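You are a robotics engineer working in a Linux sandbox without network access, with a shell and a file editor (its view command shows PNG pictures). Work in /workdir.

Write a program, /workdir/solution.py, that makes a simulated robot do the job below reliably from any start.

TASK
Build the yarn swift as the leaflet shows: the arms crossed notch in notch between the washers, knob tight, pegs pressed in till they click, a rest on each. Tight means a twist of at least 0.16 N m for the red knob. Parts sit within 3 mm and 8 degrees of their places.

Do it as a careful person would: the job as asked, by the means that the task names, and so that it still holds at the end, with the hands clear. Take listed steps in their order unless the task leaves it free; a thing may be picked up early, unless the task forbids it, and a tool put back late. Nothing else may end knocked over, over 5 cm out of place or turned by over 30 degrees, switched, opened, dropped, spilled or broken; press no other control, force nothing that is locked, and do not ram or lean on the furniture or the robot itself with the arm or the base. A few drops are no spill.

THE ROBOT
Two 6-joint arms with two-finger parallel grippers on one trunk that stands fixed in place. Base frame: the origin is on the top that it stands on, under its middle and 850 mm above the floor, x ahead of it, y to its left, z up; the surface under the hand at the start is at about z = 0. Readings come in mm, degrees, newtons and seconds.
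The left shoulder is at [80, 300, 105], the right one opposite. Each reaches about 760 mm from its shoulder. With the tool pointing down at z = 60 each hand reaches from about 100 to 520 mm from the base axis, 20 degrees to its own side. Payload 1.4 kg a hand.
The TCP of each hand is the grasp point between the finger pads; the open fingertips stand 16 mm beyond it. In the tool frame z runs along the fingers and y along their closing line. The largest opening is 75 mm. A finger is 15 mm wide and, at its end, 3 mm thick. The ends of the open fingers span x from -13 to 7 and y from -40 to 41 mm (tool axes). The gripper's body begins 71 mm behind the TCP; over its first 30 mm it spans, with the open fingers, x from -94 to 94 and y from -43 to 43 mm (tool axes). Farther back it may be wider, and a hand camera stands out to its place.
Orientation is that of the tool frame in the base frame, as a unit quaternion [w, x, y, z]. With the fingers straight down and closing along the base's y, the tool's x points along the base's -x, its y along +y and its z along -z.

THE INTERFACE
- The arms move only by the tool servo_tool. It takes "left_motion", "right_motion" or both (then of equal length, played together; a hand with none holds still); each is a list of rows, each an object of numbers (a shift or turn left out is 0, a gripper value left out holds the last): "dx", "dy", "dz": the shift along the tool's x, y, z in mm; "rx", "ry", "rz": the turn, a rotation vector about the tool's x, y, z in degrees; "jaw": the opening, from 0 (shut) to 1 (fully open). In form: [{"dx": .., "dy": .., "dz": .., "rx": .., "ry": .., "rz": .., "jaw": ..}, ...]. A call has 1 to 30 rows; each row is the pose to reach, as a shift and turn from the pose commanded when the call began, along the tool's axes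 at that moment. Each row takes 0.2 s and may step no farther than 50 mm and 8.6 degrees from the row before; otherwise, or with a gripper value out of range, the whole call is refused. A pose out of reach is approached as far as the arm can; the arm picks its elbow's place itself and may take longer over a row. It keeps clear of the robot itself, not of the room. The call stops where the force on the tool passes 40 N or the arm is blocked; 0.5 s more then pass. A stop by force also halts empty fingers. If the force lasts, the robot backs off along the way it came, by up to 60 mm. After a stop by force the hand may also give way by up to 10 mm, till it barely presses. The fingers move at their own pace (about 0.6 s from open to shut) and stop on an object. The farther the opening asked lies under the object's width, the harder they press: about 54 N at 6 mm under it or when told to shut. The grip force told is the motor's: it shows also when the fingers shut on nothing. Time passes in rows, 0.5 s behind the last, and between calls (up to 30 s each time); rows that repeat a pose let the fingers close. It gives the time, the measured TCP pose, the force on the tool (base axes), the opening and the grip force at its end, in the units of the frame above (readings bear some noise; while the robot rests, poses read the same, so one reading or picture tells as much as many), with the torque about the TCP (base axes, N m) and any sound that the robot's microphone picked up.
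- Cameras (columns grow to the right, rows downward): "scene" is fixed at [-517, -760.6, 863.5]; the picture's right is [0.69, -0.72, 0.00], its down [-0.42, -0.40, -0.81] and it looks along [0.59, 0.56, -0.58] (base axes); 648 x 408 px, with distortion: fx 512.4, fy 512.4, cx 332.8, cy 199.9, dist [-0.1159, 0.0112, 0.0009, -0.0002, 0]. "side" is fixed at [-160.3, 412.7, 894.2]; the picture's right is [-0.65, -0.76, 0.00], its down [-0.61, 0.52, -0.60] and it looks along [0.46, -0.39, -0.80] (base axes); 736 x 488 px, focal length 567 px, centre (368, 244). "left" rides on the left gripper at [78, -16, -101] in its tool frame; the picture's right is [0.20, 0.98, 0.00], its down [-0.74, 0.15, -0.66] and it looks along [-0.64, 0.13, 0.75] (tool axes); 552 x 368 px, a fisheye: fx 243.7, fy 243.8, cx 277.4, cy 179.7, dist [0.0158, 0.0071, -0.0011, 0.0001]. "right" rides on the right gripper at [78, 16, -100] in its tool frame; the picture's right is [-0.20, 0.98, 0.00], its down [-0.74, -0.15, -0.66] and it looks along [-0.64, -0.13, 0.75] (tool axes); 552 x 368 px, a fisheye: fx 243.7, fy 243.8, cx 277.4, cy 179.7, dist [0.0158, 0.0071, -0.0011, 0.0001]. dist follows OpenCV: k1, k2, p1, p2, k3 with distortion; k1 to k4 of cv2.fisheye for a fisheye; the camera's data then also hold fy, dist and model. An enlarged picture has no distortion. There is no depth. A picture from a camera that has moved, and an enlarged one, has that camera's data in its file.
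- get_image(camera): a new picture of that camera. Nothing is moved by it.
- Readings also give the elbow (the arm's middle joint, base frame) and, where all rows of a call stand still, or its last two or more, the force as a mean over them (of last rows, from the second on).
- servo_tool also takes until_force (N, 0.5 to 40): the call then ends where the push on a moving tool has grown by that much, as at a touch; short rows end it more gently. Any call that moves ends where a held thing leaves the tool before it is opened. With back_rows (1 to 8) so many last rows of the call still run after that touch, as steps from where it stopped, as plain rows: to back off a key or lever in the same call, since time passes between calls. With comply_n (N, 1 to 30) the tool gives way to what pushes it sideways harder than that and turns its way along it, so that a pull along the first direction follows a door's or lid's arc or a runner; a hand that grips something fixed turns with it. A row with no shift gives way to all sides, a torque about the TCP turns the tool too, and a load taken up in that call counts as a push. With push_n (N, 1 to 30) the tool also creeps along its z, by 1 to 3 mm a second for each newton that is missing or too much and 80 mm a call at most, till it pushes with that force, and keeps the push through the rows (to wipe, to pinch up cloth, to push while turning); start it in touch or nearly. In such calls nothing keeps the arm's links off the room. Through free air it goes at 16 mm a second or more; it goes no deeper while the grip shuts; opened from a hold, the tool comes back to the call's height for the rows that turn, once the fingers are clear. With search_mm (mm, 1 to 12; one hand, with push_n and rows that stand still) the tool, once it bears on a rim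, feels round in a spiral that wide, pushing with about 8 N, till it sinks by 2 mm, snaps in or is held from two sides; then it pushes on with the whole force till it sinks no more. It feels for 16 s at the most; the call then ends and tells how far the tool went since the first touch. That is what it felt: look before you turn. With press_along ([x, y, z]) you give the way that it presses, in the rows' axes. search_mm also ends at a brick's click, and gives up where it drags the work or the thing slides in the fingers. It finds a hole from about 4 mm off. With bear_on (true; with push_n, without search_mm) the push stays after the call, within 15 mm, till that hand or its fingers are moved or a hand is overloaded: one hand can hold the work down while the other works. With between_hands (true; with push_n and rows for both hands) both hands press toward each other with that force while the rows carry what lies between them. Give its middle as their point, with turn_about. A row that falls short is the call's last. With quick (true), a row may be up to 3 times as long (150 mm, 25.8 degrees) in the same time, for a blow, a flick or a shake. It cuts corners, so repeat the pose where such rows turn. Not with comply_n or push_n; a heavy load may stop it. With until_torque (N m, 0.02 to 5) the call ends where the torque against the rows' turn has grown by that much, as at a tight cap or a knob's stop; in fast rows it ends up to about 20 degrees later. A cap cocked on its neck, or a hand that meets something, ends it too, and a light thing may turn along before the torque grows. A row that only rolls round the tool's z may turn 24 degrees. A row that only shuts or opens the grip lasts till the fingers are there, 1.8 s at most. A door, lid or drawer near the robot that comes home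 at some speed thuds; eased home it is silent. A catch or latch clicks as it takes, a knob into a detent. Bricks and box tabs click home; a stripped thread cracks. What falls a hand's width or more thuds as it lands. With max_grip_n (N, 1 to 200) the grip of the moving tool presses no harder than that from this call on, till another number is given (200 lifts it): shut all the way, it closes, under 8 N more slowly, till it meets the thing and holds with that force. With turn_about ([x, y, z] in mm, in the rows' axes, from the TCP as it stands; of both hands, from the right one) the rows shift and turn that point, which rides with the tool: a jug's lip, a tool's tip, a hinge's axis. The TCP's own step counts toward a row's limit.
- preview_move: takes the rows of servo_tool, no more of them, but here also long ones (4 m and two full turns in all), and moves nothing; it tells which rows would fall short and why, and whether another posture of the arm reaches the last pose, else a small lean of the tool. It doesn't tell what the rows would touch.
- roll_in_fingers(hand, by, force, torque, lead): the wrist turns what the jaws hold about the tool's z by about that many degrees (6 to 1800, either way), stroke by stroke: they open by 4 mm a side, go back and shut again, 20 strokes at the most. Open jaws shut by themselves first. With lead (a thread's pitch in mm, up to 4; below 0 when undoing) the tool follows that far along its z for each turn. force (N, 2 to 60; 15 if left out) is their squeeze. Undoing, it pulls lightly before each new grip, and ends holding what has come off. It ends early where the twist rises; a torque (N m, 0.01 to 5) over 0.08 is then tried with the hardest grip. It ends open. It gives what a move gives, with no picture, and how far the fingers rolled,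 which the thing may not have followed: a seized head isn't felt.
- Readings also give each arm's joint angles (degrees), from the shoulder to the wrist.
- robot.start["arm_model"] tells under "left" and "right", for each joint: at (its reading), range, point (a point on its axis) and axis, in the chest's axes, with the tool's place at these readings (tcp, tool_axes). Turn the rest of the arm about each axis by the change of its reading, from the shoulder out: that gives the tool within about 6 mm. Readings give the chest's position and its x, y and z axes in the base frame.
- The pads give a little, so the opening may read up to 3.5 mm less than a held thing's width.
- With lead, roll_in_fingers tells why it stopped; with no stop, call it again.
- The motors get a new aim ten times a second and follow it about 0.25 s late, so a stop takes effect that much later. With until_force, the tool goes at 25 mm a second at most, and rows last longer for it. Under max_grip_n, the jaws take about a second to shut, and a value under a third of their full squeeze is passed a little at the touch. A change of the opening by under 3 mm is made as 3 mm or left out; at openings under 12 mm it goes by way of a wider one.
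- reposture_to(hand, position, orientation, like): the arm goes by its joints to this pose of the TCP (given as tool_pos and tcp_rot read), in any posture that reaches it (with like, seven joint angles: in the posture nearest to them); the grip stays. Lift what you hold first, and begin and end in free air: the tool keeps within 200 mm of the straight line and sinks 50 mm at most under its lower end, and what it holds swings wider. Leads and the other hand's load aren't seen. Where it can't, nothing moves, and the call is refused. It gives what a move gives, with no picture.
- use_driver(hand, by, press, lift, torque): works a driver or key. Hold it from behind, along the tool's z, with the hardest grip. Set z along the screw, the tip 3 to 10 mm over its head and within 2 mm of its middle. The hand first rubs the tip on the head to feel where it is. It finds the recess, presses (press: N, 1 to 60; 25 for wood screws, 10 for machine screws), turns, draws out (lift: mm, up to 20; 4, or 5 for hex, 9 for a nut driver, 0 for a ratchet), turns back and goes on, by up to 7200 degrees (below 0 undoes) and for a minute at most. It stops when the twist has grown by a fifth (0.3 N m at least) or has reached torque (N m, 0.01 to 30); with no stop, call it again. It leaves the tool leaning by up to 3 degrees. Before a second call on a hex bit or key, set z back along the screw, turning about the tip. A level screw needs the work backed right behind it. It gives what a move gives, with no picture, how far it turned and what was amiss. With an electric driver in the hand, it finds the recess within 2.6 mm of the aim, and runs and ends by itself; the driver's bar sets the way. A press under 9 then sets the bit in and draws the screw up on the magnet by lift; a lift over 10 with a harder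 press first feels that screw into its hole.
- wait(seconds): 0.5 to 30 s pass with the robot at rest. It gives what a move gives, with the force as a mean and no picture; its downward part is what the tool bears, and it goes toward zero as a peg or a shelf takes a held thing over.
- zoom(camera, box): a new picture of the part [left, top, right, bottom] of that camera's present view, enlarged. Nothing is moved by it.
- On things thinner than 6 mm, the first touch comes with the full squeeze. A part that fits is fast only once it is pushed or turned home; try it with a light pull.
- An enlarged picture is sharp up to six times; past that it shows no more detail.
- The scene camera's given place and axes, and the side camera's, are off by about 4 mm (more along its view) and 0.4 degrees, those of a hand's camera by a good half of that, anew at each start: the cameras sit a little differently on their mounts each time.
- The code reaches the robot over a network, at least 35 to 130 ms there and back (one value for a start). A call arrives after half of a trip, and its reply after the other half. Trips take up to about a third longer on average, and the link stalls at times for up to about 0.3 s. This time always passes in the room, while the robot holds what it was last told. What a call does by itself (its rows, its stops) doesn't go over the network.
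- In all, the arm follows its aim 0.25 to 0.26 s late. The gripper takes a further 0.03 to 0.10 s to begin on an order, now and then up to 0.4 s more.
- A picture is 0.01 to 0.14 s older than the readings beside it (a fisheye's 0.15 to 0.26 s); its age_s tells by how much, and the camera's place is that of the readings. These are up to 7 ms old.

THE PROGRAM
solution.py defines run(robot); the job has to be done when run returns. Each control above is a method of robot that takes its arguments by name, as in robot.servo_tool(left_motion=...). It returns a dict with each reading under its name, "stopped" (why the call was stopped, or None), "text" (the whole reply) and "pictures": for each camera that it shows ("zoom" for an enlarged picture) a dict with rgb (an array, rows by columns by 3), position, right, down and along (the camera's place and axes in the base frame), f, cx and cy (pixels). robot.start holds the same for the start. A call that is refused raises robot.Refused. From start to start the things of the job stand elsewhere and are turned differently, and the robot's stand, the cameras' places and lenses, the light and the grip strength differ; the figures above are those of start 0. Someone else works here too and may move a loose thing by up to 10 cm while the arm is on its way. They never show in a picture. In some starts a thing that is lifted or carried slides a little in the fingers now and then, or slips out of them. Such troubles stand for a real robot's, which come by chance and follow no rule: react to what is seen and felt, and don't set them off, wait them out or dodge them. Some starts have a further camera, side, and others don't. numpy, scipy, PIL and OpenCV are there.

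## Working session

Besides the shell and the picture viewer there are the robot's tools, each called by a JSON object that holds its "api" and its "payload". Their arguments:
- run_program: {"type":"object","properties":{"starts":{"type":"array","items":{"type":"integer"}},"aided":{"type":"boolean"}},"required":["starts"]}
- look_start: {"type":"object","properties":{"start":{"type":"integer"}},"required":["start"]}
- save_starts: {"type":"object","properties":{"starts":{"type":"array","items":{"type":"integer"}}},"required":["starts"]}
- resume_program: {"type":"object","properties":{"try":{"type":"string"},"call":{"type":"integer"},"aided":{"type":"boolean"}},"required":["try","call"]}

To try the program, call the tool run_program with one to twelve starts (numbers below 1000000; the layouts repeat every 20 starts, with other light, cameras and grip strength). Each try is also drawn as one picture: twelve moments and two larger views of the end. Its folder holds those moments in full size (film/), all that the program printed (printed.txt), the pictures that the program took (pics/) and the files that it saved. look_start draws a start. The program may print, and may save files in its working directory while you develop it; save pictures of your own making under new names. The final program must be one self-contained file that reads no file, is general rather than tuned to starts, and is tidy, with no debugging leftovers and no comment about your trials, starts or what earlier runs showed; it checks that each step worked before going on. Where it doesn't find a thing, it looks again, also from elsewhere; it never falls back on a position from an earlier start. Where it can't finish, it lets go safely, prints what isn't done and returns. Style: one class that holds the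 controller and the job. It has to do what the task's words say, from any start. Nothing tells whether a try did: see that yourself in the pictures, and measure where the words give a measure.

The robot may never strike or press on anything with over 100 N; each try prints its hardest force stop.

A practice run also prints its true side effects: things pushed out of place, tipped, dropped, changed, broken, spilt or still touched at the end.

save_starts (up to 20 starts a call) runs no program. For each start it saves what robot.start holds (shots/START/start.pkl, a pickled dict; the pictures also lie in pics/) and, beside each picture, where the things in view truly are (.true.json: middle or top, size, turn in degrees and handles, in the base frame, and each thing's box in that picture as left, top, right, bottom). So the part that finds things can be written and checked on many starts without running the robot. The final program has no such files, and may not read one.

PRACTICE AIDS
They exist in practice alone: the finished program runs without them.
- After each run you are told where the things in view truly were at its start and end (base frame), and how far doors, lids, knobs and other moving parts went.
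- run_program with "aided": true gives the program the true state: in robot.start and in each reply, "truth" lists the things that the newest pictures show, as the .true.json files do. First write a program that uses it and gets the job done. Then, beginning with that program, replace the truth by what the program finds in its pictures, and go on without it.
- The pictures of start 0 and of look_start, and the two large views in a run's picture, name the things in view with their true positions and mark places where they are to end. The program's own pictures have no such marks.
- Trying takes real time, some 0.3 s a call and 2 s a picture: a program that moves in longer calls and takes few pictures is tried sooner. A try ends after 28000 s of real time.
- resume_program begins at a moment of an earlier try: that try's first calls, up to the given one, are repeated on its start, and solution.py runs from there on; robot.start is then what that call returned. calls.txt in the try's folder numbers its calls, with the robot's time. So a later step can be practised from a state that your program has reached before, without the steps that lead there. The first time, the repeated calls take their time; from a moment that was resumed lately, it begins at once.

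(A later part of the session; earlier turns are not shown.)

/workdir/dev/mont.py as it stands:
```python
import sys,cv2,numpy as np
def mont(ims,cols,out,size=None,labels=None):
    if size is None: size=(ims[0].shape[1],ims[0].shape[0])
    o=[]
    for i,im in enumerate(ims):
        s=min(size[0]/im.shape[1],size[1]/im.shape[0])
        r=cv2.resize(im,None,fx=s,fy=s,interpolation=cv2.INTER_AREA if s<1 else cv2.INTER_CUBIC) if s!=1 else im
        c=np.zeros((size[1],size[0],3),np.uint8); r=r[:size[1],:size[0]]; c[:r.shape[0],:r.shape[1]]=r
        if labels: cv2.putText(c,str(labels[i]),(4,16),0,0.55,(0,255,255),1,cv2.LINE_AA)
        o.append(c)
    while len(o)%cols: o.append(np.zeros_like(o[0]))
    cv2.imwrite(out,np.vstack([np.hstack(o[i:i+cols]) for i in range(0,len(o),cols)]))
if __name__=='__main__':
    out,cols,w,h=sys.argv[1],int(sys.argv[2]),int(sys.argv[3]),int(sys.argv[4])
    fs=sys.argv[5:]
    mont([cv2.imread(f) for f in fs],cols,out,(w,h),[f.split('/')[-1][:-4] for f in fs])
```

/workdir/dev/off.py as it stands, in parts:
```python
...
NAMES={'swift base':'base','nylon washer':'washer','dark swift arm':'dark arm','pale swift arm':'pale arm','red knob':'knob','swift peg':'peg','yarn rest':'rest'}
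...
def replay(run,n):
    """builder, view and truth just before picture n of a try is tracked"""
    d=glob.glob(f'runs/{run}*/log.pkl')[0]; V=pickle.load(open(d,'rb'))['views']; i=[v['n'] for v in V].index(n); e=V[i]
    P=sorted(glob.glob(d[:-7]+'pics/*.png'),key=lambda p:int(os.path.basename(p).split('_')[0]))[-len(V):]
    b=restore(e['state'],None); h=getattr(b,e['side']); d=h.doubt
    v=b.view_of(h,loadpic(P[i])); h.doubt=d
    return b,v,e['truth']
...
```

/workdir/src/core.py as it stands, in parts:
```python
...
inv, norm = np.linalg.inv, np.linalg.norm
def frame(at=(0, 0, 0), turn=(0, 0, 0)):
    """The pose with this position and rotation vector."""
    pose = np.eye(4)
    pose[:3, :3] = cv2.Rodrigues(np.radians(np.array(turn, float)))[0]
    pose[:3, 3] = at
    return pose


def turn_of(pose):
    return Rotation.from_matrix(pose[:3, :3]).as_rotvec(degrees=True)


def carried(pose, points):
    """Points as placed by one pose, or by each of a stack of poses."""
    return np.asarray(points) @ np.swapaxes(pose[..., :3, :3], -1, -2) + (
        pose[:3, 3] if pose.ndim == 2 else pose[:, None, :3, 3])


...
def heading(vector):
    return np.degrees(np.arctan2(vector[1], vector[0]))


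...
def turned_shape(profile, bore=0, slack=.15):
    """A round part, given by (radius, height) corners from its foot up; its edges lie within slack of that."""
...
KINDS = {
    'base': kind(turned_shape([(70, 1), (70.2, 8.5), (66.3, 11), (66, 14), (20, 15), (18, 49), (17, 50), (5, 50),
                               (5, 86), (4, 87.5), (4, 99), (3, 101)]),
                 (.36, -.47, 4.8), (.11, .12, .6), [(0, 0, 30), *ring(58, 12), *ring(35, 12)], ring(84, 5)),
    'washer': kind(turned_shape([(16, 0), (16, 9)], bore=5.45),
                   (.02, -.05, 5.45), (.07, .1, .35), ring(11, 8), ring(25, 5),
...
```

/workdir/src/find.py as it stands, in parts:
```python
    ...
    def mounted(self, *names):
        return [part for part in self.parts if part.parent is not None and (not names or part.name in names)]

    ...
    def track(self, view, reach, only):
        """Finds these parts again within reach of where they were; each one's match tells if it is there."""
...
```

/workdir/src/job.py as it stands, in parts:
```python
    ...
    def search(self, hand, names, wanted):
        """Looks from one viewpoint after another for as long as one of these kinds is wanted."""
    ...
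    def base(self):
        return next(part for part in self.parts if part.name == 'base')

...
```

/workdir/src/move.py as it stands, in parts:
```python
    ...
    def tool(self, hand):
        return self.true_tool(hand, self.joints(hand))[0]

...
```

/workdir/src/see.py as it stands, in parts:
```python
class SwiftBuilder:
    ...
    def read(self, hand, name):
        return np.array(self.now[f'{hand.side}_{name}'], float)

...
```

```bash
cd /workdir && for s in 41 42 44 45 46 47 56 57 58 54; do echo "== $s"; grep -m1 calibrate runs/031_start$s/log.txt; awk '/^STEP [0-9]+ knob/{f=1} /^STEP [0-9]+ tighten/{f=0} f' runs/031_start$s/log.txt | grep -B40 -m1 " insert" | grep "track.* Z\|lower\|slide" | tail -9 | sed 's/  */ /g; s/T \[.*//' | cut -c1-150; done
```

```text
== 41
  calibrate left 1.00 [ 0.9 -0.7 -4.7]
 track 153 Z 4 ^dar98/86y76.1(75) ^was92/147 *kno93/152[6.3,1.4,0.9] bas88/96[7.8,0.7,0.3] ^pal87/129y-14.0(-14)
 track 155 Z 4 ^dar100/83y76.1(75) ^was94/148 *kno91/152[6.2,1.5,0.1] bas86/92[7.1,0.7,0.6] ^pal89/135y-14.0(-14)
 track 157 Z 4 ^dar98/82y76.1(75) ^was93/146 *kno93/152[6.5,2.3,-0.1] bas89/88[7.3,0.6,0.5] ^pal89/138y-14.0(-14)
 slide 158 [ 0.1 -0. -6. ] short -1.0 lat [-0.5 0.3] F [ 1.8 -5.2 2.3] 
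 slide 159 [ 0.1 -0.1 -6. ] short -0.4 lat [-1. 0.9] F [ 1.3 -4.2 3. ] 
 slide 160 [ 0. -0. -1.7] short 1.3 lat [-0.7 0.9] F [ 1.7 -4.1 3. ] 
 slide 161 [ 0. -0. -1.7] short 3.0 lat [-0.8 0.8] F [ 2.1 -4.3 4.4] 
 slide 162 [ 0. -0. -1.7] short 4.5 lat [-0.8 0.9] F [ 0.5 -3.6 6.9] 
 lower 162 True 
== 42
  calibrate left 0.99 [ 3.3  1.3 -4.2]
 slide 160 [ 0.1 0. -6. ] short 5.5 lat [-0.8 0.4] F [ 2.4 -5.3 4.6] 
 lower 160 False 
 slide 162 [ 0. -0. -6.] short 8.4 lat [ 1.4 -3. ] F [ 2.7 -1.6 5.1] 
 lower 162 False 
 slide 164 [ 0. -0. -6.] short 7.5 lat [1.7 0.3] F [ 1.7 -3.5 4.9] 
 lower 164 False 
 slide 166 [ 0. -0. -6.] short 8.7 lat [ 0.2 -1.5] F [ 0.8 -1.8 7. ] 
 lower 166 False 
 slide 167 [ 0. 0. 22.8] short 5.3 lat [ 1.4 -0.9] F [-4.2 3.8 -3. ] 
== 44
  calibrate left 0.97 [-1.  -0.1 -1. ]
 slide 178 [-0.1 0.1 -6. ] short 6.1 lat [ 0.6 -0.2] F [ 2.2 -5.2 3.6] 
 lower 178 False 
 slide 180 [ 0. -0. -6.] short 8.2 lat [ 1.3 -0.3] F [ 2.9 -3.8 5.1] 
 lower 180 False 
 slide 182 [ 0. -0. -6.] short 7.4 lat [1.9 1.3] F [ 2.2 -3.3 4.6] 
 lower 182 False 
 slide 184 [ 0. -0. -6.] short 8.5 lat [ 2.2 -1.8] F [ 1. -2.6 7.3] 
 lower 184 False 
 slide 185 [ 0. 0. 22.5] short 2.9 lat [ 1. -0.4] F [-3.5 3.6 -3.3] 
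== 45
  calibrate left 0.96 [ 0.6 -1.5  5.6]
 slide 153 [ 0. 0. 14.] short 1.8 lat [ 1.7 -0.8] F [ 0.7 -1. -3.3] 
 slide 154 [ 0. 0. 26.] short 2.1 lat [ 1.3 -0.4] F [-1. -0.1 -4.2] 
 track 158 Z 4 ^dar96/94y-89.0(-90) ^pal99/117y1.0(0) ^was95/142 *kno91/146[2.2,2.6,2.3] bas86/76[2.3,2.1,0.4]
 track 163 Z 4 ^dar97/90y-89.0(-90) ^pal97/137y1.1(0) ^was94/146 *kno93/146[1.8,3.0,0.8] bas81/54[2.7,2.3,0.6]
 slide 164 [ 0.2 -0.1 -6. ] short -2.0 lat [-0.4 0.3] F [ 4.2 -5.7 1.8] 
 slide 165 [ 0.3 -0.1 -5. ] short 0.0 lat [-0.9 0.5] F [ 2.6 -2.9 2.7] 
 slide 166 [ 0. -0. -2.1] short 2.0 lat [-0.9 0.5] F [ 1.6 -3.3 4.9] 
 slide 167 [ 0. -0. -2.] short 3.8 lat [-0.7 0.8] F [ 2. -3.2 4.5] 
 lower 167 True 
== 46
  calibrate left 1.00 [ 0.9 -0.9 -2.4]
 slide 152 [ 0. 0. -6.] short 6.0 lat [-0.1 -0.6] F [ 1.8 -4.1 3.9] 
 lower 152 False 
 slide 154 [ 0. -0. -6.] short 8.6 lat [ 2.1 -0.4] F [ 3. -1.5 4.9] 
 lower 154 False 
 slide 156 [ 0. -0. -6.] short 7.8 lat [2.7 1.4] F [ 3.1 -2.9 3.9] 
 lower 156 False 
 slide 158 [ 0. -0. -6.] short 8.7 lat [ 1.2 -1.4] F [ 0.7 -0.3 6.7] 
 lower 158 False 
 slide 159 [ 0. 0. 21.6] short 4.6 lat [-0.2 0.4] F [-3. 2.8 -2.5] 
== 47
  calibrate left 0.99 [-1.5  0.7 -2.4]
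 slide 147 [ 0. 0. 26.] short 1.6 lat [-0.9 0.4] F [-0.3 0.1 -3.9] 
 track 153 Z 4 ^pal88/142y-13.6(-14) ^dar95/90y76.2(75) ^was94/146 *kno93/146[-1.0,2.3,1.3] bas83/95[-0.7,3.2,0.6]
 track 155 Z 4 ^pal76/155y-13.6(-14) ^dar95/81y76.2(75) ^was94/146 *kno91/146[-1.5,3.6,0.4] bas89/93[-0.9,3.2,0.5]
 slide 156 [-0. -0.1 -6. ] short -0.4 lat [-0.8 0.2] F [ 3.2 -5.3 2.2] 
 slide 157 [-0. -0.1 -6. ] short 0.3 lat [-0.6 0.3] F [ 2.8 -3.6 2.9] 
 slide 158 [-0. -0. -2.2] short 2.4 lat [-0.7 0.3] F [ 2.9 -5.1 4.7] 
 slide 159 [ 0. -0. -2.] short 4.0 lat [-0.8 0.6] F [ 1.9 -4. 4.5] 
 slide 160 [ 0. -0. -1.6] short 5.7 lat [-0.8 0.4] F [ 1.5 -3.7 5.7] 
 lower 160 True 
== 56
  calibrate left 0.96 [0.8 2.6 0.2]
 slide 158 [ 0.1 0.1 -6. ] short 6.1 lat [ 0.2 -0.9] F [ 0.7 -3.7 4.6] 
 lower 158 False 
 slide 160 [-0. 0. -6.] short 8.1 lat [ 1.5 -2.2] F [ 3. -3.3 5.7] 
 lower 160 False 
 slide 162 [ 0. -0. -6.] short 7.7 lat [ 2.1 -0.5] F [ 2.7 -4.9 4.8] 
 lower 162 False 
 slide 164 [ 0. -0. -6.] short 8.5 lat [ 1.8 -2.3] F [ 0. -1. 7.6] 
 lower 164 False 
 slide 165 [ 0. 0. 22.1] short 3.2 lat [ 1.8 -1.2] F [-3.2 3.6 -2.9] 
== 57
  calibrate left 0.97 [ 0.6  0.  -1.1]
 slide 170 [-0.2 0.1 -6. ] short 5.6 lat [-0.2 -0.1] F [ 2.6 -3.6 5.6] 
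 lower 170 False 
 slide 172 [ 0. -0. -6.] short 8.5 lat [ 0.5 -1.6] F [ 3.1 -4.4 4.7] 
 lower 172 False 
 slide 174 [-0. -0. -6.] short 6.8 lat [-0.1 0.4] F [ 2.5 -4. 4.9] 
 lower 174 False 
 slide 176 [ 0. 0. -6.] short 9.6 lat [ 2.4 -3.6] F [ 1.3 -2.9 9.3] 
 lower 176 False 
 slide 177 [ 0. 0. 23.] short 3.3 lat [ 0.7 -0.5] F [-3.1 4.2 -2.7] 
== 58
  calibrate left 0.98 [-1.9  0.1 -1.4]
 slide 184 [ 0. -0. -6.] short 5.8 lat [ 0.8 -0.2] F [ 1.6 -3.9 5.1] 
 lower 184 False 
 slide 186 [ 0. -0. -6.] short 7.9 lat [ 1.4 -1.1] F [ 2.6 -1.2 3.6] 
 lower 186 False 
 slide 188 [ 0. -0. -6.] short 7.2 lat [3. 0.4] F [ 2.9 -3.5 4.5] 
 lower 188 False 
 slide 190 [-0. 0. -6.] short 8.7 lat [ 1.9 -2.3] F [ 0.6 -0.8 6.8] 
 lower 190 False 
 slide 191 [ 0. 0. 22.5] short 4.2 lat [0.1 0.1] F [-4.2 4. -3.8] 
== 54
  calibrate left 0.99 [ 0.5 -0.   0.4]
 slide 307 [-0.1 0. -6. ] short 6.0 lat [-0.9 -0.1] F [ 2.7 -5.5 3.9] 
 lower 307 False 
 slide 309 [ 0. -0. -6.] short 7.9 lat [ 1.7 -0.1] F [ 3.8 -2.9 5.6] 
 lower 309 False 
 slide 311 [ 0. -0. -6.] short 7.6 lat [2.4 1.6] F [ 2.9 -3.5 6.3] 
 lower 311 False 
 slide 313 [ 0. -0. -6.] short 8.7 lat [ 2.3 -2.8] F [ 1.7 -2.8 8.2] 
 lower 313 False 
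 slide 314 [ 0. 0. 22.7] short 2.3 lat [-1. 0.7] F [-2.7 3.3 -3.7] 
```

```bash
cd /workdir && cat > dev/bias.py <<'P'
import re,glob,sys,numpy as np
np.set_printoptions(precision=2,suppress=True)
R={}
for d in sorted(sum((glob.glob(f'/workdir/runs/{r}_start*') for r in sys.argv[1:]),[])):
    try: L=open(d+'/log.txt').read().split('\n')
    except OSError: continue
    last=None; wig=0; first=True
    for l in L:
        w=l.split()
        if not w: continue
        if w[0]=='STEP': first=True; last=None
        if w[0]=='travel': yaw=float(re.search(r'yaw (\S+)',l).group(1)); wig=0
        if w[0]=='wiggle': wig+=1
        if w[0]=='track' and w[2]=='Z':
            m=re.search(r'\*(\w+?)(\d+)/\d+\[(.*?)\]',l); b=re.search(r'bas\d+/\d+\[(.*?)\]',l)
            if m and b and int(m.group(2))>60: last=m.group(1),np.array(eval(m.group(3)))-np.array(eval(b.group(1)))
        if w[0]=='insert' and last:
            c,s=np.cos(np.radians(yaw)),np.sin(np.radians(yaw)); e=last[1]
            if first: R.setdefault(last[0],[]).append((c*e[0]+s*e[1],-s*e[0]+c*e[1],e[2],wig if 'True' in l else 9))
            first=False; last=None
for k,v in R.items():
    v=np.array(v); print(k,len(v),'mean',v[:,:3].mean(0),'sd',v[:,:3].std(0),'wigs',v[:,3].astype(int))
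    if k=='kno': print(v[np.argsort(v[:,3])])
P
python3 dev/bias.py 027 029 031
```

```text
was 59 mean [-0.31  0.1  -0.17] sd [0.62 0.43 0.43] wigs [1 1 1 3 1 0 0 0 1 0 1 0 1 0 1 0 0 0 0 0 1 0 1 0 9 1 1 0 0 0 1 1 1 0 1 0 1
 0 1 0 0 1 2 2 0 2 0 1 0 2 2 1 0 1 0 1 2 1 0]
dar 30 mean [ 0.33 -0.11  0.15] sd [4.29 0.72 1.15] wigs [0 1 0 0 0 1 1 0 9 0 9 0 0 2 9 0 9 3 0 0 3 0 9 2 0 0 1 2 0 3]
pal 36 mean [-0.76 -0.18  0.31] sd [1.11 0.6  0.75] wigs [0 3 1 9 3 1 2 1 0 1 1 0 1 9 9 2 3 9 9 0 9 9 9 9 9 9 1 2 1 1 0 1 9 1 2 3]
kno 31 mean [-1.22  0.03  0.07] sd [1.   0.55 0.32] wigs [0 0 9 0 0 0 0 9 9 0 1 9 0 0 1 0 0 9 0 0 9 9 0 9 0 9 9 9 9 9 9]
[[-1.9   0.3   0.2   0.  ]
 [-1.72  0.04  0.6   0.  ]
 [-1.2   0.4  -0.1   0.  ]
 [-0.72  0.04 -0.2   0.  ]
 [-0.1   0.7  -0.2   0.  ]
 [-1.48  0.86  0.1   0.  ]
 [-0.29  1.09  0.1   0.  ]
 [-0.99 -0.12  0.2   0.  ]
 [ 0.04  0.22  0.    0.  ]
 [-0.88  0.66 -0.2   0.  ]
 [-1.32  0.24  0.    0.  ]
 [-0.68 -0.24 -0.1   0.  ]
 [-1.13 -0.14  0.2   0.  ]
 [-1.84  0.38 -0.6   0.  ]
 [-1.16 -0.38  0.1   0.  ]
 [-0.94  0.08  0.5   1.  ]
 [-1.22  0.04 -0.3   1.  ]
 [-0.86  0.52  0.2   9.  ]
 [-2.36  0.53 -0.1   9.  ]
 [-0.56  0.42  0.8   9.  ]
 [-0.09  0.05  0.    9.  ]
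 [-0.49 -0.64  0.8   9.  ]
 [-0.77 -0.13 -0.3   9.  ]
 [-1.74 -0.32 -0.1   9.  ]
 [-0.9  -0.2   0.3   9.  ]
 [-4.18 -1.23  0.1   9.  ]
 [-4.48 -1.63 -0.3   9.  ]
 [-1.96 -0.26  0.6   9.  ]
 [-0.52 -0.36  0.1   9.  ]
 [-0.92 -0.06  0.    9.  ]
 [-0.5  -0.06 -0.2   9.  ]]
peg 79 mean [-0.12  1.18 -0.15] sd [1.32 2.5  1.14] wigs [9 9 0 9 9 9 9 9 0 0 0 9 0 0 0 9 9 0 9 0 0 0 0 0 9 0 9 9 0 0 9 9 9 9 0 0 0
 0 9 0 0 0 0 0 0 0 0 0 0 9 0 0 0 0 0 0 0 0 0 0 0 0 0 9 0 0 9 9 0 0 0 0 0 0
 0 0 0 0 0]
res 45 mean [-0.   -0.38 -0.33] sd [1.52 1.26 0.73] wigs [0 0 0 0 0 0 0 0 0 0 0 0 0 0 0 0 0 0 0 0 0 0 0 0 0 0 0 0 0 0 0 0 0 0 0 0 0
 0 0 0 0 0 0 0 0]
```

```bash
cd /workdir && cat dev/show.py && python3 dev/show.py 031_start54 15 17 19 28
```

```text
exec(open('/workdir/dev/off.py').read())
ns=[int(x) for x in sys.argv[2:]]
shown(sys.argv[1],ns,cols=min(3,len(ns)) if len(ns)!=4 else 2)
```

View /tmp/v/m.png

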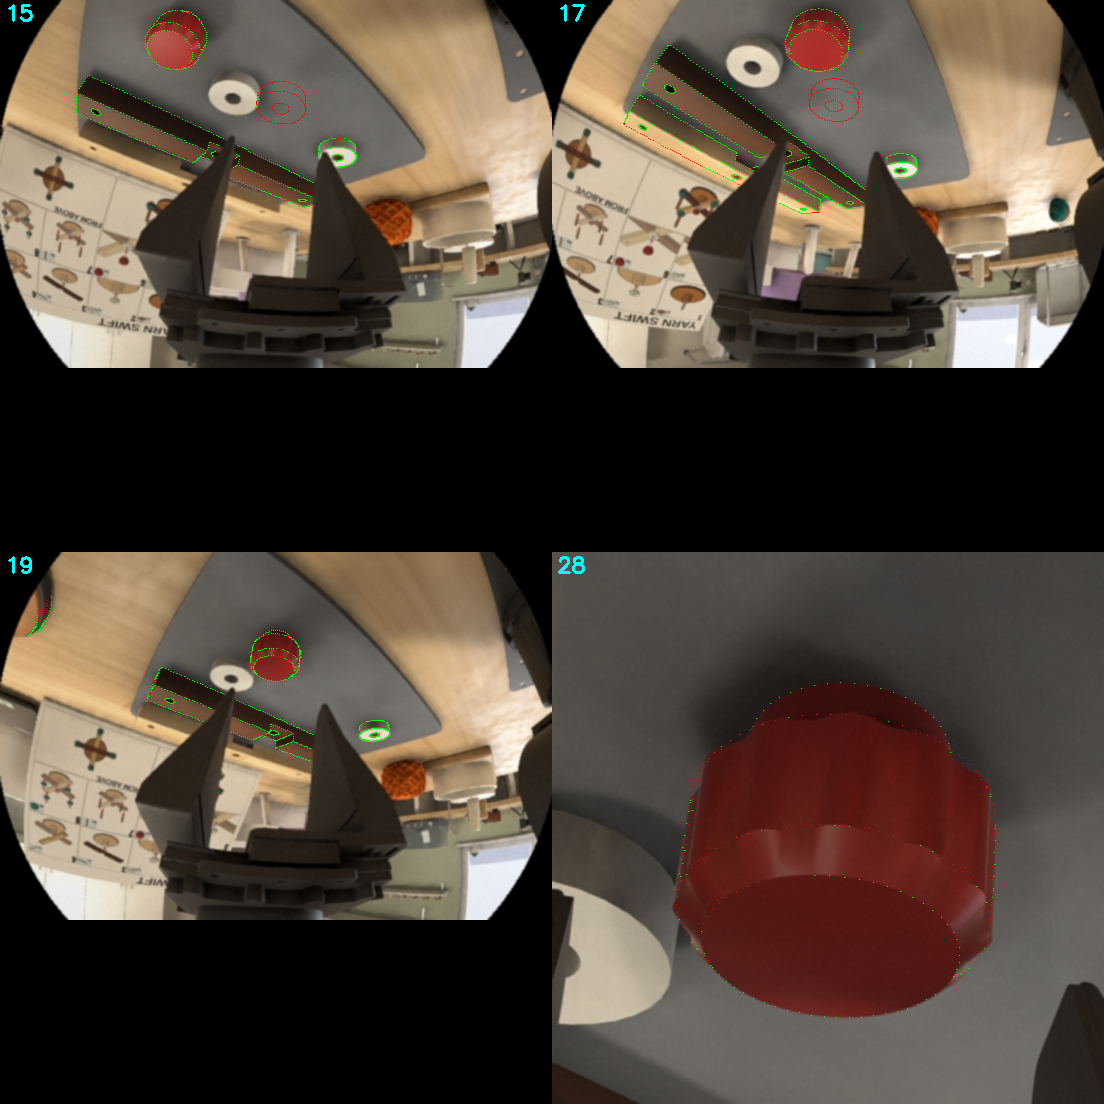

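```bash
cd /workdir && cat dev/off.py && python3 - <<'P'
import pickle
from types import SimpleNamespace
D=pickle.load(open('runs/031_start54/log.pkl','rb'))
for v in D['views'][:12]:
    print(v['n'],[(o['name'][:5],o['centre']) for o in v['truth'] if 'washer' in o['name'] or 'knob' in o['name']])
P
```

```text
# offline harness
import sys,pickle,os,json
os.chdir('/workdir'); sys.path.insert(0,'dev')
from mont import mont
exec(open('src/core.py').read()); exec(''.join(open(f'src/{n}.py').read()+'\n' for n in ('see','find','move','job') if os.path.exists(f'src/{n}.py')))
SHAPES={k:v.shape for k,v in KINDS.items()}
np.set_printoptions(precision=2,suppress=True,linewidth=170)
NAMES={'swift base':'base','nylon washer':'washer','dark swift arm':'dark arm','pale swift arm':'pale arm','red knob':'knob','swift peg':'peg','yarn rest':'rest'}
def builder(st):
    return SwiftBuilder(Bag(start=pickle.load(open(f'shots/{st}/start.pkl','rb'))))
def true_parts(T,play=(.4,.4,.3,.2,.2,.4)):
    return [Bag(name=NAMES[o['name']],shape=SHAPES[NAMES[o['name']]],pose=frame([*o['centre'][:2],o['foot_top_z'][0]],(0,0,o['yaw'])),hand=None,play=play) for o in T if o['name'] in NAMES]
def overlay(b,view,parts,sc=2,others=()):
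    im=cv2.resize(np.clip(view.image[...,::-1],0,255).astype(np.uint8),None,fx=sc,fy=sc,interpolation=cv2.INTER_CUBIC)
    for p in parts:
        e=b.outline(view,p,[*parts,*others])
        if not len(e): continue
        u,n=b.traced(view,b.parent_in_camera(view,p)@p.pose,e); m,c=b.nearest_edges(view,u,n,2)
        for (x,y),mm,cc in zip((u+.5)*sc-.5,m,c): cv2.circle(im,(int(round(x)),int(round(y))),1 if sc>1.5 else 0,(0,255,0) if abs(mm)<1 and cc>.2 else (0,0,255),-1)
    return im
def loadpic(path):
    p=json.load(open(path[:-4]+'.json')); p['rgb']=cv2.imread(path)[...,::-1].copy()
    return p
def refine(items,name,prof,fixed={},rounds=6,bore=0,spans=(2,1.5,1,.7,.5,.5),sig=.7):
    """items: (builder,view,part,bias,mount) ; regress profile corners"""
    prof=np.array(prof,float); p0=prof.copy()
    for it in range(rounds):
        sh=turned_shape([tuple(x) for x in prof],bore); A=[[] for _ in prof]
        for b,v,p,bias,mount in items:
            h=v.hand; h.bias=bias; h.mount=mount; h.doubt=np.eye(9)*1e-6; p.shape=sh; b.fit(v,[p],spans=spans if it==0 else spans[-3:])
            e=b.outline(v,p); pl=b.parent_in_camera(v,p)@p.pose; u,n=b.traced(v,pl,e); r=np.hypot(e[:,0],e[:,1])
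            dr=((b.project(v,carried(pl,e[:,:3]+.1*np.c_[e[:,:2]/r[:,None],0*r]))-u)*n).sum(1)*10; dz=((b.project(v,carried(pl,e[:,:3]+[0,0,.1]))-u)*n).sum(1)*10
            s=np.median(np.hypot(dr,dz)); m,c=b.nearest_edges(v,u,n,max(1.5,s*(1.2 if it<3 else .7)))
            for i,(ri,zi) in enumerate(prof):
                k=(np.abs(r-ri)<1e-6)&(np.abs(e[:,2]-zi)<1e-6); A[i].append(np.c_[dr[k]/s,dz[k]/s,m[k]/s,c[k]*min(s,3)**2,c[k]>.2])
        out=[]
        for i in range(len(prof)):
            a=np.vstack(A[i]); x=np.zeros(2)
            if len(a)<5: out.append('-'); continue
            for _ in range(8):
                w=a[:,3]/(1+((a[:,2]-a[:,:2]@x)/.25)**2); x=np.linalg.solve(a[:,:2].T*w@a[:,:2]+np.eye(2)*5/sig**2,a[:,:2].T*w@a[:,2]-(prof[i]-p0[i])*5/sig**2)
            prof[i]+=x; out.append('%d/%.2f/%.2f'%(len(a),a[:,4].mean(),np.median(np.abs(a[:,2]-a[:,:2]@x)[a[:,4]>0]) if a[:,4].any() else -1))
        for (i,j),val in fixed.items(): prof[i,j]=val
        prof[:,1]=np.maximum.accumulate(prof[:,1])
    print(name,[tuple(float(y) for y in np.round(x,2)) for x in prof],out,'match',np.mean([it[2].match for it in items]).round(2))
    return prof
_l=open('dev/log.py').read(); exec(_l[_l.index('def state('):_l.index('def wrap(')]); import copy,glob
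def replay(run,n):
    """builder, view and truth just before picture n of a try is tracked"""
    d=glob.glob(f'runs/{run}*/log.pkl')[0]; V=pickle.load(open(d,'rb'))['views']; i=[v['n'] for v in V].index(n); e=V[i]
    P=sorted(glob.glob(d[:-7]+'pics/*.png'),key=lambda p:int(os.path.basename(p).split('_')[0]))[-len(V):]
    b=restore(e['state'],None); h=getattr(b,e['side']); d=h.doubt
    v=b.view_of(h,loadpic(P[i])); h.doubt=d
    return b,v,e['truth']
def shown(run,ns,out='/tmp/v/m.png',cols=3,reach=None):
    ims=[]
    for n in ns:
        b,v,T=replay(run,n); b.track(v,reach or (4 if v.fisheye is None else 10),b.nearby(v,260)); im=overlay(b,v,[p for p in b.in_sight(v) if p.seen],1,b.in_sight(v))
        c=np.zeros((552,552,3),np.uint8); c[:im.shape[0]]=im; cv2.putText(c,str(n),(5,20),0,.7,(255,255,0),2); ims.append(c)
    while len(ims)%cols: ims.append(ims[0]*0)
    cv2.imwrite(out,np.vstack([np.hstack(ims[i:i+cols]) for i in range(0,len(ims),cols)]))
3 [('nylon', [242.0, 358.0, 13.0]), ('nylon', [235.0, 285.0, 13.0]), ('red k', [224.0, 208.0, 20.0])]
5 [('nylon', [242.0, 358.0, 13.0]), ('nylon', [235.0, 285.0, 13.0]), ('red k', [224.0, 208.0, 20.0])]
7 [('nylon', [242.0, 358.0, 13.0]), ('nylon', [235.0, 285.0, 13.0]), ('red k', [224.0, 208.0, 20.0])]
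11 [('nylon', [242.0, 358.0, 13.0]), ('nylon', [235.0, 285.0, 13.0]), ('red k', [224.0, 208.0, 20.0])]
13 [('nylon', [242.0, 358.0, 13.0]), ('nylon', [235.0, 285.0, 13.0]), ('red k', [224.0, 208.0, 20.0])]
15 [('nylon', [242.0, 358.0, 13.0]), ('nylon', [269.0, 203.0, 13.0]), ('red k', [224.0, 208.0, 20.0])]
17 [('nylon', [242.0, 358.0, 13.0]), ('nylon', [269.0, 203.0, 13.0]), ('red k', [224.0, 208.0, 20.0])]
19 [('nylon', [242.0, 358.0, 13.0]), ('nylon', [269.0, 203.0, 13.0]), ('red k', [224.0, 208.0, 20.0])]
22 [('nylon', [242.0, 358.0, 13.0]), ('nylon', [269.0, 203.0, 13.0]), ('red k', [224.0, 208.0, 20.0])]
24 [('nylon', [242.0, 358.0, 13.0]), ('nylon', [269.0, 203.0, 13.0]), ('red k', [224.0, 208.0, 20.0])]
26 [('nylon', [242.0, 358.0, 13.0]), ('nylon', [269.0, 203.0, 13.0]), ('red k', [224.0, 208.0, 20.0])]
28 [('nylon', [242.0, 358.0, 13.0]), ('nylon', [269.0, 203.0, 13.0]), ('red k', [224.0, 208.0, 20.0])]
```

```bash
cd /workdir
cat > dev/knob.py <<'P'
exec(open('/workdir/dev/off.py').read())
import re
name=sys.argv[1]; items=[]
for d in sorted(glob.glob('runs/031_start*')+glob.glob('runs/029_start*')):
    L=open(d+'/log.txt').read().split('\n'); last=None
    for l in L:
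        w=l.split()
        if w and w[0]=='track' and w[2]=='Z' and re.search(r'\*'+name[:3]+r'[6-9]\d',l): last=int(w[1])
        if w and w[0]=='insert' and last: items.append((d[5:],last)); break
P0=list(KINDS[name].shape.profile)
for sr,sz in eval(sys.argv[2]):
    KINDS[name].shape=turned_shape([(r*sr,z*sz) for r,z in P0],slack=.55 if name=='knob' else .15,bore=5.45*(name=='washer')); E=[]
    for run,n in items:
        b,v,T=replay(run+'/../'+run,n); p=v.hand.held
        for _ in range(2): b.track(v,4,[b.base,p,*b.mounted()])
        c=carried(b.tool(v.hand)@p.pose,(0,0,12 if name=='knob' else 4.5)); o=min([o for o in T if NAMES.get(o['name'])==name],key=lambda o:norm(o['centre']-c)); ob=[o for o in T if 'base' in o['name']][0]
        e=c-o['centre']-(carried(b.base.pose,(0,0,50))-ob['centre']); y=heading(-b.tool(v.hand)[:3,0])
        E.append([*(frame(turn=(0,0,-y))[:3,:3]@e),p.match])
    print(sr,sz,len(E),np.mean(E,0),np.std(E,0))
P
OMP_NUM_THREADS=1 python3 dev/knob.py knob "[(1,1),(1.013,1.013),(1.013,1),(1.025,1.0)]"; grep -c "F 45 \*" runs/0{27,29,31}_start*/log.txt | grep -v ":0"
```

```text
1 1 19 [-1.05 -0.05  1.14  0.9 ] [0.88 0.47 0.3  0.05]
1.013 1.013 19 [0.09 0.1  0.33 0.9 ] [1.06 0.5  0.32 0.05]
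1.013 1 19 [-0.46  0.03  0.84  0.9 ] [1.07 0.47 0.33 0.05]
1.025 1.0 19 [0.03 0.09 0.57 0.9 ] [1.03 0.49 0.33 0.06]
```

```bash
cd /workdir && grep -c "F 45 *\*" runs/0{27,29,31}_start*/log.txt | grep -v ":0"; cat > dev/held.py <<'P'
exec(open('/workdir/dev/off.py').read())
for d in sorted(sum((glob.glob(f'runs/{r}_start*') for r in sys.argv[1:]),[])):
    V=pickle.load(open(d+'/log.pkl','rb'))['views']; out={}
    for v in V:
        for p in v['state']['parts']:
            if p['hand'] and p['seat'] is not None:
                m=(p['pose']-p['seat'])[:3,3]; t=turn_of(p['pose']@inv(p['seat'])); c=KINDS[p['name']].spot
                m=carried(p['pose'],c)-carried(p['seat'],c)
                if norm(m)>3.5 or norm(t)>5: out.setdefault((p['name'],p['number']),(v['n'],m.round(0),t.round(0)))
    print(d[5:],[f'{k[0]}@{v[0]} {v[1]} {v[2]}' for k,v in out.items()])
P
OMP_NUM_THREADS=1 python3 dev/held.py 029 031; OMP_NUM_THREADS=1 python3 dev/knob.py washer "[(1,1),(1.005,1.005)]"
```

```text
runs/029_start20/log.txt:1
runs/029_start22/log.txt:5
runs/029_start23/log.txt:1
runs/029_start29/log.txt:2
runs/029_start31/log.txt:1
runs/031_start54/log.txt:6
029_start20 ['peg@365 [-2. -1.  4.] [-0.  3.  0.]', 'peg@461 [-3. -0.  4.] [ 0.  3. -0.]']
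029_start22 ['peg@276 [3. 0. 1.] [ 0. -1. -0.]']
029_start23 []
029_start28 ['peg@352 [-2. -1.  4.] [-0.  2.  0.]', 'peg@404 [-4. -0. -4.] [ 0.  4. -0.]', 'peg@447 [-2. -1.  3.] [-0.  2.  0.]']
029_start29 ['peg@500 [-5.  1. -1.] [ 0.  4. -0.]']
029_start30 ['peg@443 [-3. -1.  3.] [-0.  2.  0.]']
029_start31 ['pale arm@112 [ 3. -0.  8.] [-0. -6.  0.]', 'peg@494 [-2. -1.  3.] [-0.  2.  0.]', 'rest@550 [ -7.  -0. -12.] [-0.  0.  0.]']
029_start32 ['peg@401 [5. 0. 1.] [ 0. -2. -0.]', 'peg@791 [-4. -1.  2.] [-0.  4.  0.]']
029_start33 ['peg@295 [-6. -2. -1.] [-1.  6.  0.]', 'peg@409 [-2. -1.  4.] [-0.  2.  0.]']
029_start35 ['pale arm@260 [ 2. -0.  4.] [ 1. -2. -0.]']
031_start41 ['pale arm@105 [1. 0. 4.] [-1. -3.  1.]']
031_start42 ['peg@292 [-2. -1.  3.] [-0.  3.  0.]', 'peg@425 [ 2. -0.  3.] [ 0. -0. -0.]']
031_start44 ['dark arm@87 [-3. -0. -4.] [-1.  3.  0.]', 'peg@407 [3. 0. 2.] [-0. -2.  0.]', 'peg@450 [-3. -1.  3.] [-0.  2.  0.]']
031_start45 ['peg@320 [-4. -1. -1.] [-0.  4.  0.]', 'peg@407 [-5. -1. -1.] [-1.  5.  0.]']
031_start46 []
031_start47 []
031_start54 ['pale arm@228 [ 2. -0.  6.] [-0. -4.  0.]', 'knob@302 [ 1. -1. -4.] [-0. -6.  0.]', 'peg@620 [4. 0. 2.] [ 0. -1. -0.]', 'peg@762 [-0. -1.  4.] [-0.  2.  0.]']
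031_start56 ['peg@306 [3. 0. 4.] [ 0.  0. -0.]']
031_start57 []
031_start58 ['peg@430 [-2. -1.  3.] [-0.  2.  0.]']
1 1 20 [-0.36  0.07  0.47  0.97] [0.62 0.34 0.3  0.02]
1.005 1.005 20 [0.1  0.13 0.17 0.97] [0.62 0.34 0.3  0.02]
```

```bash
cd /workdir && grep -H "^      !" runs/0{2,3}*_start*/log.txt | grep -v "torque grew\|snap" | sed 's/runs.//; s/.log.txt: *//' | cut -c1-190 | head -40; grep -H "fetch.*False" runs/0{27,29,30,31}_start*/log.txt | sed 's/runs.//; s/.log.txt: *//' | tr '\n' ' '
```

```text
022_start0! 204 servo_tool None None ['row 10 (row 10: the arm would meet the other arm; short by 14.0 mm and 2.0 degrees)']
022_start0! 214 servo_tool None None ['row 14 (row 14: the arm would meet the other arm; short by 24.0 mm and 3.0 degrees)']
023_start0! 157 servo_tool None None ['row 1 (row 1: the arm would meet the other arm; short by 13.0 mm and 3.0 degrees)']
023_start0! 158 servo_tool None None ['row 1 (row 1: the arm would meet the other arm; short by 13.0 mm and 5.0 degrees)']
023_start0! 159 servo_tool None None ['row 1 (row 1: the arm would meet the other arm; short by 20.0 mm and 4.0 degrees)']
023_start0! 160 servo_tool None None ['row 1 (row 1: the arm would meet the other arm; short by 20.0 mm and 4.0 degrees)']
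023_start0! 161 servo_tool None None ['row 1 (row 1: the arm would meet the other arm; short by 20.0 mm and 4.0 degrees)']
023_start0! 165 servo_tool None None ['row 1 (row 1: the arm would meet the other arm; short by 14.0 mm and 2.0 degrees)']
023_start0! 166 servo_tool None None ['row 1 (row 1: the arm would meet the other arm; short by 40.0 mm and 6.0 degrees)']
023_start0! 167 servo_tool None None ['row 1 (row 1: the arm would meet the other arm; short by 36.0 mm and 6.0 degrees)']
023_start0! 168 servo_tool None None ['row 1 (row 1: the arm would meet the other arm; short by 37.0 mm and 6.0 degrees)']
023_start0! 169 servo_tool None None ['row 1 (row 1: the arm would meet the other arm; short by 36.0 mm and 6.0 degrees)']
023_start0! 171 servo_tool None None ['row 7 (row 7: the arm would meet the other arm; short by 10.0 mm and 1.0 degrees)']
023_start0! 174 servo_tool None None ['row 2 (row 2: the arm would meet the other arm; short by 21.0 mm and 2.0 degrees)']
023_start0! 175 servo_tool None None ['row 1 (row 1: the arm would meet the other arm; short by 39.0 mm and 2.0 degrees)']
023_start0! 176 servo_tool None None ['row 1 (row 1: the arm would meet the other arm; short by 29.0 mm and 2.0 degrees)']
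023_start0! 177 servo_tool None None ['row 1 (row 1: the arm would meet the other arm; short by 31.0 mm and 2.0 degrees)']
023_start0! 178 servo_tool None None ['row 1 (row 1: the arm would meet the other arm; short by 27.0 mm and 2.0 degrees)']
023_start0! 180 servo_tool None None ['row 6 (row 6: the arm would meet the other arm; short by 8.0 mm and 1.0 degrees)']
023_start0! 183 servo_tool None None ['row 2 (row 2: the arm would meet the other arm; short by 9.0 mm and 1.0 degrees)']
023_start0! 184 servo_tool None None ['row 1 (row 1: the arm would meet the other arm; short by 31.0 mm and 0.0 degrees)']
023_start0! 185 servo_tool None None ['row 1 (row 1: the arm would meet the other arm; short by 22.0 mm and 1.0 degrees)']
023_start0! 186 servo_tool None None ['row 1 (row 1: the arm would meet the other arm; short by 21.0 mm and 1.0 degrees)']
023_start0! 187 servo_tool None None ['row 1 (row 1: the arm would meet the other arm; short by 20.0 mm and 1.0 degrees)']
023_start0! 189 servo_tool None None ['row 6 (row 6: the arm would meet the other arm; short by 7.0 mm and 1.0 degrees)']
023_start0! 192 servo_tool None None ['row 2 (row 2: the arm would meet the other arm; short by 30.0 mm and 3.0 degrees)']
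023_start0! 193 servo_tool None None ['row 1 (row 1: the arm would meet the other arm; short by 24.0 mm and 2.0 degrees)']
023_start0! 194 servo_tool None None ['row 1 (row 1: the arm would meet the other arm; short by 36.0 mm and 2.0 degrees)']
023_start0! 195 servo_tool None None ['row 1 (row 1: the arm would meet the other arm; short by 39.0 mm and 3.0 degrees)']
023_start0! 196 servo_tool None None ['row 1 (row 1: the arm would meet the other arm; short by 37.0 mm and 3.0 degrees)']
023_start0! 198 servo_tool None None ['row 6 (row 6: the arm would meet the other arm; short by 10.0 mm and 1.0 degrees)']
023_start0! 201 servo_tool None None ['row 2 (row 2: the arm would meet the other arm; short by 12.0 mm and 1.0 degrees)']
023_start0! 202 servo_tool None None ['row 1 (row 1: the arm would meet the other arm; short by 24.0 mm and 2.0 degrees)']
023_start0! 203 servo_tool None None ['row 1 (row 1: the arm would meet the other arm; short by 20.0 mm and 2.0 degrees)']
023_start0! 204 servo_tool None None ['row 1 (row 1: the arm would meet the other arm; short by 19.0 mm and 2.0 degrees)']
023_start0! 205 servo_tool None None ['row 1 (row 1: the arm would meet the other arm; short by 18.0 mm and 2.0 degrees)']
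023_start0! 209 servo_tool None None ['row 1 (row 1: the arm would meet the other arm; short by 36.0 mm and 7.0 degrees)']
023_start0! 210 servo_tool None None ['row 5 (row 5: the arm would meet the other arm; short by 5.0 mm and 1.0 degrees)']
023_start0! 217 servo_tool None None ['row 1 (row 1: the arm would meet the other arm; short by 9.0 mm and 1.0 degrees)']
023_start0! 218 servo_tool None None ['row 1 (row 1: the arm would meet the other arm; short by 39.0 mm and 5.0 degrees)']
027_start1fetch 269 False  027_start1fetch 305 False  027_start1fetch 341 False  027_start1fetch 377 False  027_start1fetch 413 False  027_start1fetch 449 False  027_start1fetch 485 False  027_start1fetch 521 False  027_start14fetch 305 False  027_start14fetch 341 False  027_start14fetch 379 False  027_start14fetch 415 False  027_start14fetch 451 False  027_start14fetch 487 False  027_start14fetch 523 False  027_start14fetch 559 False  027_start17fetch 294 False  027_start17fetch 330 False  027_start17fetch 366 False  027_start17fetch 404 False  027_start17fetch 442 False  027_start17fetch 478 False  027_start17fetch 488 False  027_start17fetch 508 False  027_start3fetch 627 False  027_start3fetch 871 False  027_start4fetch 365 False  027_start4fetch 369 False  027_start4fetch 373 False  027_start4fetch 377 False  027_start4fetch 381 False  027_start4fetch 385 False  027_start5fetch 290 False  027_start5fetch 326 False  027_start5fetch 362 False  027_start5fetch 398 False  027_start5fetch 434 False  027_start5fetch 470 False  027_start5fetch 506 False  027_start5fetch 542 False  027_start6fetch 283 False  027_start6fetch 557 False  027_start6fetch 563 False  027_start7fetch 260 False  027_start7fetch 296 False  027_start7fetch 332 False  027_start7fetch 368 False  027_start7fetch 406 False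  027_start7fetch 444 False  027_start7fetch 482 False  027_start7fetch 520 False  027_start8fetch 471 False  027_start8fetch 507 False  027_start8fetch 543 False  027_start8fetch 579 False  027_start8fetch 615 False  027_start8fetch 651 False  027_start8fetch 687 False  027_start8fetch 723 False  027_start9fetch 1013 False  027_start9fetch 1015 False  027_start9fetch 1017 False  027_start9fetch 1023 False  027_start9fetch 1029 False  027_start9fetch 1039 False  029_start20fetch 488 False  029_start20fetch 498 False  029_start20fetch 506 False  029_start20fetch 514 False  029_start20fetch 522 False  029_start31fetch 538 False  029_start31fetch 707 False  029_start31fetch 737 False  029_start31fetch 759 False  029_start32fetch 160 False  029_start32fetch 700 False  029_start32fetch 732 False  029_start32fetch 862 False  029_start32fetch 868 False  029_start32fetch 880 False  030_start28fetch 80 False  030_start28fetch 82 False  031_start54fetch 24 False  031_start57fetch 53 False  
```

```bash
cd /workdir && grep -H "^      !" runs/0{27,28,29,30,31}_start*/log.txt | grep -v "torque grew\|snap\|would meet" | sed 's/runs.//; s/.log.txt: *//' | cut -c1-170 | head -20; sed -n '/call 532/,+1p' runs/029_start31/log.txt | head -2; grep -n "fetch 538" -B8 -A32 runs/029_start31/log.txt | sed 's/  */ /g; s/T \[[^]]*\]//' | cut -c1-140
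```

```text
027_start17! 479 servo_tool None thud []
027_start3! 717 servo_tool stopped in row 7 (right hand): the held thing left the tool; the commanded pose is now the measured one thud []
027_start4! 265 servo_tool None None ["row 1 (row 1: the arm can't take that pose from this posture; short by 0.0 mm and 4.0 degrees)"]
027_start6! 4 servo_tool None None ['row 4 (row 4: joint 4 at its end (1 is at the shoulder); short by 3.0 mm and 1.0 degrees)']
027_start6! 352 servo_tool stopped in row 9 (right hand): the held thing left the tool; the commanded pose is now the measured one None []
027_start6! 564 servo_tool None None ['row 12 (row 12: joint 4 at its end (1 is at the shoulder); short by 9.0 mm and 1.0 degrees)']
027_start9! 4 servo_tool None None ['row 2 (row 2: joint 4 at its end (1 is at the shoulder); short by 3.0 mm and 1.0 degrees)']
027_start9! 11 servo_tool None None ['row 10 (row 10: joint 4 at its end (1 is at the shoulder); short by 21.0 mm and 5.0 degrees)']
027_start9! 167 servo_tool None None ['row 16 (row 16: joint 4 at its end (1 is at the shoulder); short by 5.0 mm and 3.0 degrees)']
027_start9! 254 servo_tool None None ['row 2 (row 2: joint 4 at its end (1 is at the shoulder); short by 4.0 mm and 3.0 degrees)']
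027_start9! 518 servo_tool None None ['row 3 (row 3: joint 4 at its end (1 is at the shoulder); short by 7.0 mm and 4.0 degrees)']
633-STEP 10 rest call 534 left 4 t 1054.4
634- plan rest 4.2 right [ 259.3 -239.7 8. ] 22
635- travel 535 right [ 257.4 -243.1 72.2] yaw 60 lean 22 True err [-1.7 -1.2 -2.1]
636- track 536 F 10 ^pal86/81y51.0(53) res100/36 res93/253[-22.4,-11.0,-0.1] res92/236 ^peg96/52
637- spot 536 True 
638- settle 537 off 0.5 trim [ 0.2 0.1 -0.3 0.1 0.6 0.4]
639- track 538 Z 4 res8/245[-22.4,-11.0,-0.1]
640- line_up 538 False 
641: fetch 538 False 
642-STEP 11 rest call 538 left 4 t 1065.1
643- plan rest 3.4 right [ 270.6 -237.9 7.9] 22
644- travel 539 right [ 267.8 -240.7 72.1] yaw 45 lean 22 True err [0.6 0.6 2.4]
645- track 540 F 10 ^pal93/181y51.2(53) res87/110 res34/252[-22.4,-11.0,-0.1] res93/231 ^peg81/189
646- track 540 F 45 res91/252[-7.3,-7.4,-0.2]
647- track 540 F 6 ^pal93/181y51.2(53) res89/110 res90/252[-7.1,-7.5,-0.2] res94/229 ^peg81/189
648- spot 540 True 
649- settle 541 off 0.9 trim [ 0.2 0.1 -0.3 0.1 0.6 0.4]
650- track 542 Z 4 res97/245[-7.7,-7.4,0.0]
651- line_up 542 True 
652- slide 543 [ 0. 0. -20.9] short 13.7 lat [-0.8 0.4] F [-4.7 0.4 17.5]  w 55.2 0.1
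653- jaws 544 (0, 30) F [-1.3 0.9 5.6]  w 37.0 25.9
654- slide 545 [ 0. 0. 14.] short 0.8 lat [ 0.4 -0.5] F [-1.1 1.1 -3.1]  w 37.0 26.1
655- slide 546 [ 0. 0. 22.] short 1.1 lat [-0.2 -0.8] F [-0.7 0.7 -3.5]  w 37.0 25.9
656- fetch 546 True 
657- travel 547 right [ 228.4 -144.7 212.9] yaw 53 lean 24 True err [ 1.4 -1.1 -1.6]
658- track 548 F 10 bas72/357[-2.2,-8.7,0.5] ^pal83/246y51.5(53) *res38/217[-5.4,-8.1,-14.1] ^peg83/203
659- track 548 F 45 *res88/192[-4.1,-6.5,-0.2]
660- track 548 F 6 bas72/357[-2.0,-9.0,0.5] ^pal83/230y51.5(53) *res88/191[-3.9,-6.7,-0.3] ^peg82/200
661- spot 548 True 
662- settle 549 off 0.5 trim [ 0.2 0.1 -0.3 0.1 0.6 0.4]
663- track 550 Z 4 ^dar97/236y-38.7(-37) ^was73/26 ^kno93/93 bas75/369[-0.1,-7.4,0.5] ^pal93/204y51.5(53) *res91/190[-3.7,-6.9,0.2] ^peg76/2
664- line_up 550 True 
665- settle 553 off 0.6 trim [ 0.3 0.1 -0. -0.3 0.5 0.3]
666- slide 554 [ 0.1 0.1 -6. ] short -0.7 lat [-0.6 -0.4] F [2. 2.9 3.5]  w 37.0 25.9
667- slide 555 [ 0.1 0.1 -6. ] short -0.6 lat [-0.4 -0.7] F [0.8 2.5 2.4]  w 37.0 25.3
668- slide 556 [ 0.1 0.1 -6. ] short -0.5 lat [-0. -0.3] F [0.4 3.3 2.6]  w 37.0 25.8
669- slide 557 [ 0.1 0.1 -6. ] short -0.6 lat [-0.3 -0.1] F [2.6 1.9 2.9]  w 37.0 25.5
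670- slide 558 [ 0.1 0.1 -3.4] short -0.4 lat [-0.3 -0.5] F [2.5 2.8 2.5]  w 37.0 25.7
671- lower 558 True 
672- slide 559 [ 0.3 0.3 -12. ] short -0.5 lat [-0.7 -0.5] F [0.7 2.6 2.8]  w 37.0 25.4
673- slide 560 [ 0.3 0.3 -12. ] short -1.2 lat [-0.9 -0.6] F [1.2 3.4 2.5]  w 37.0 25.8grep: runs/028_start*/log.txt: No such file or directory
```

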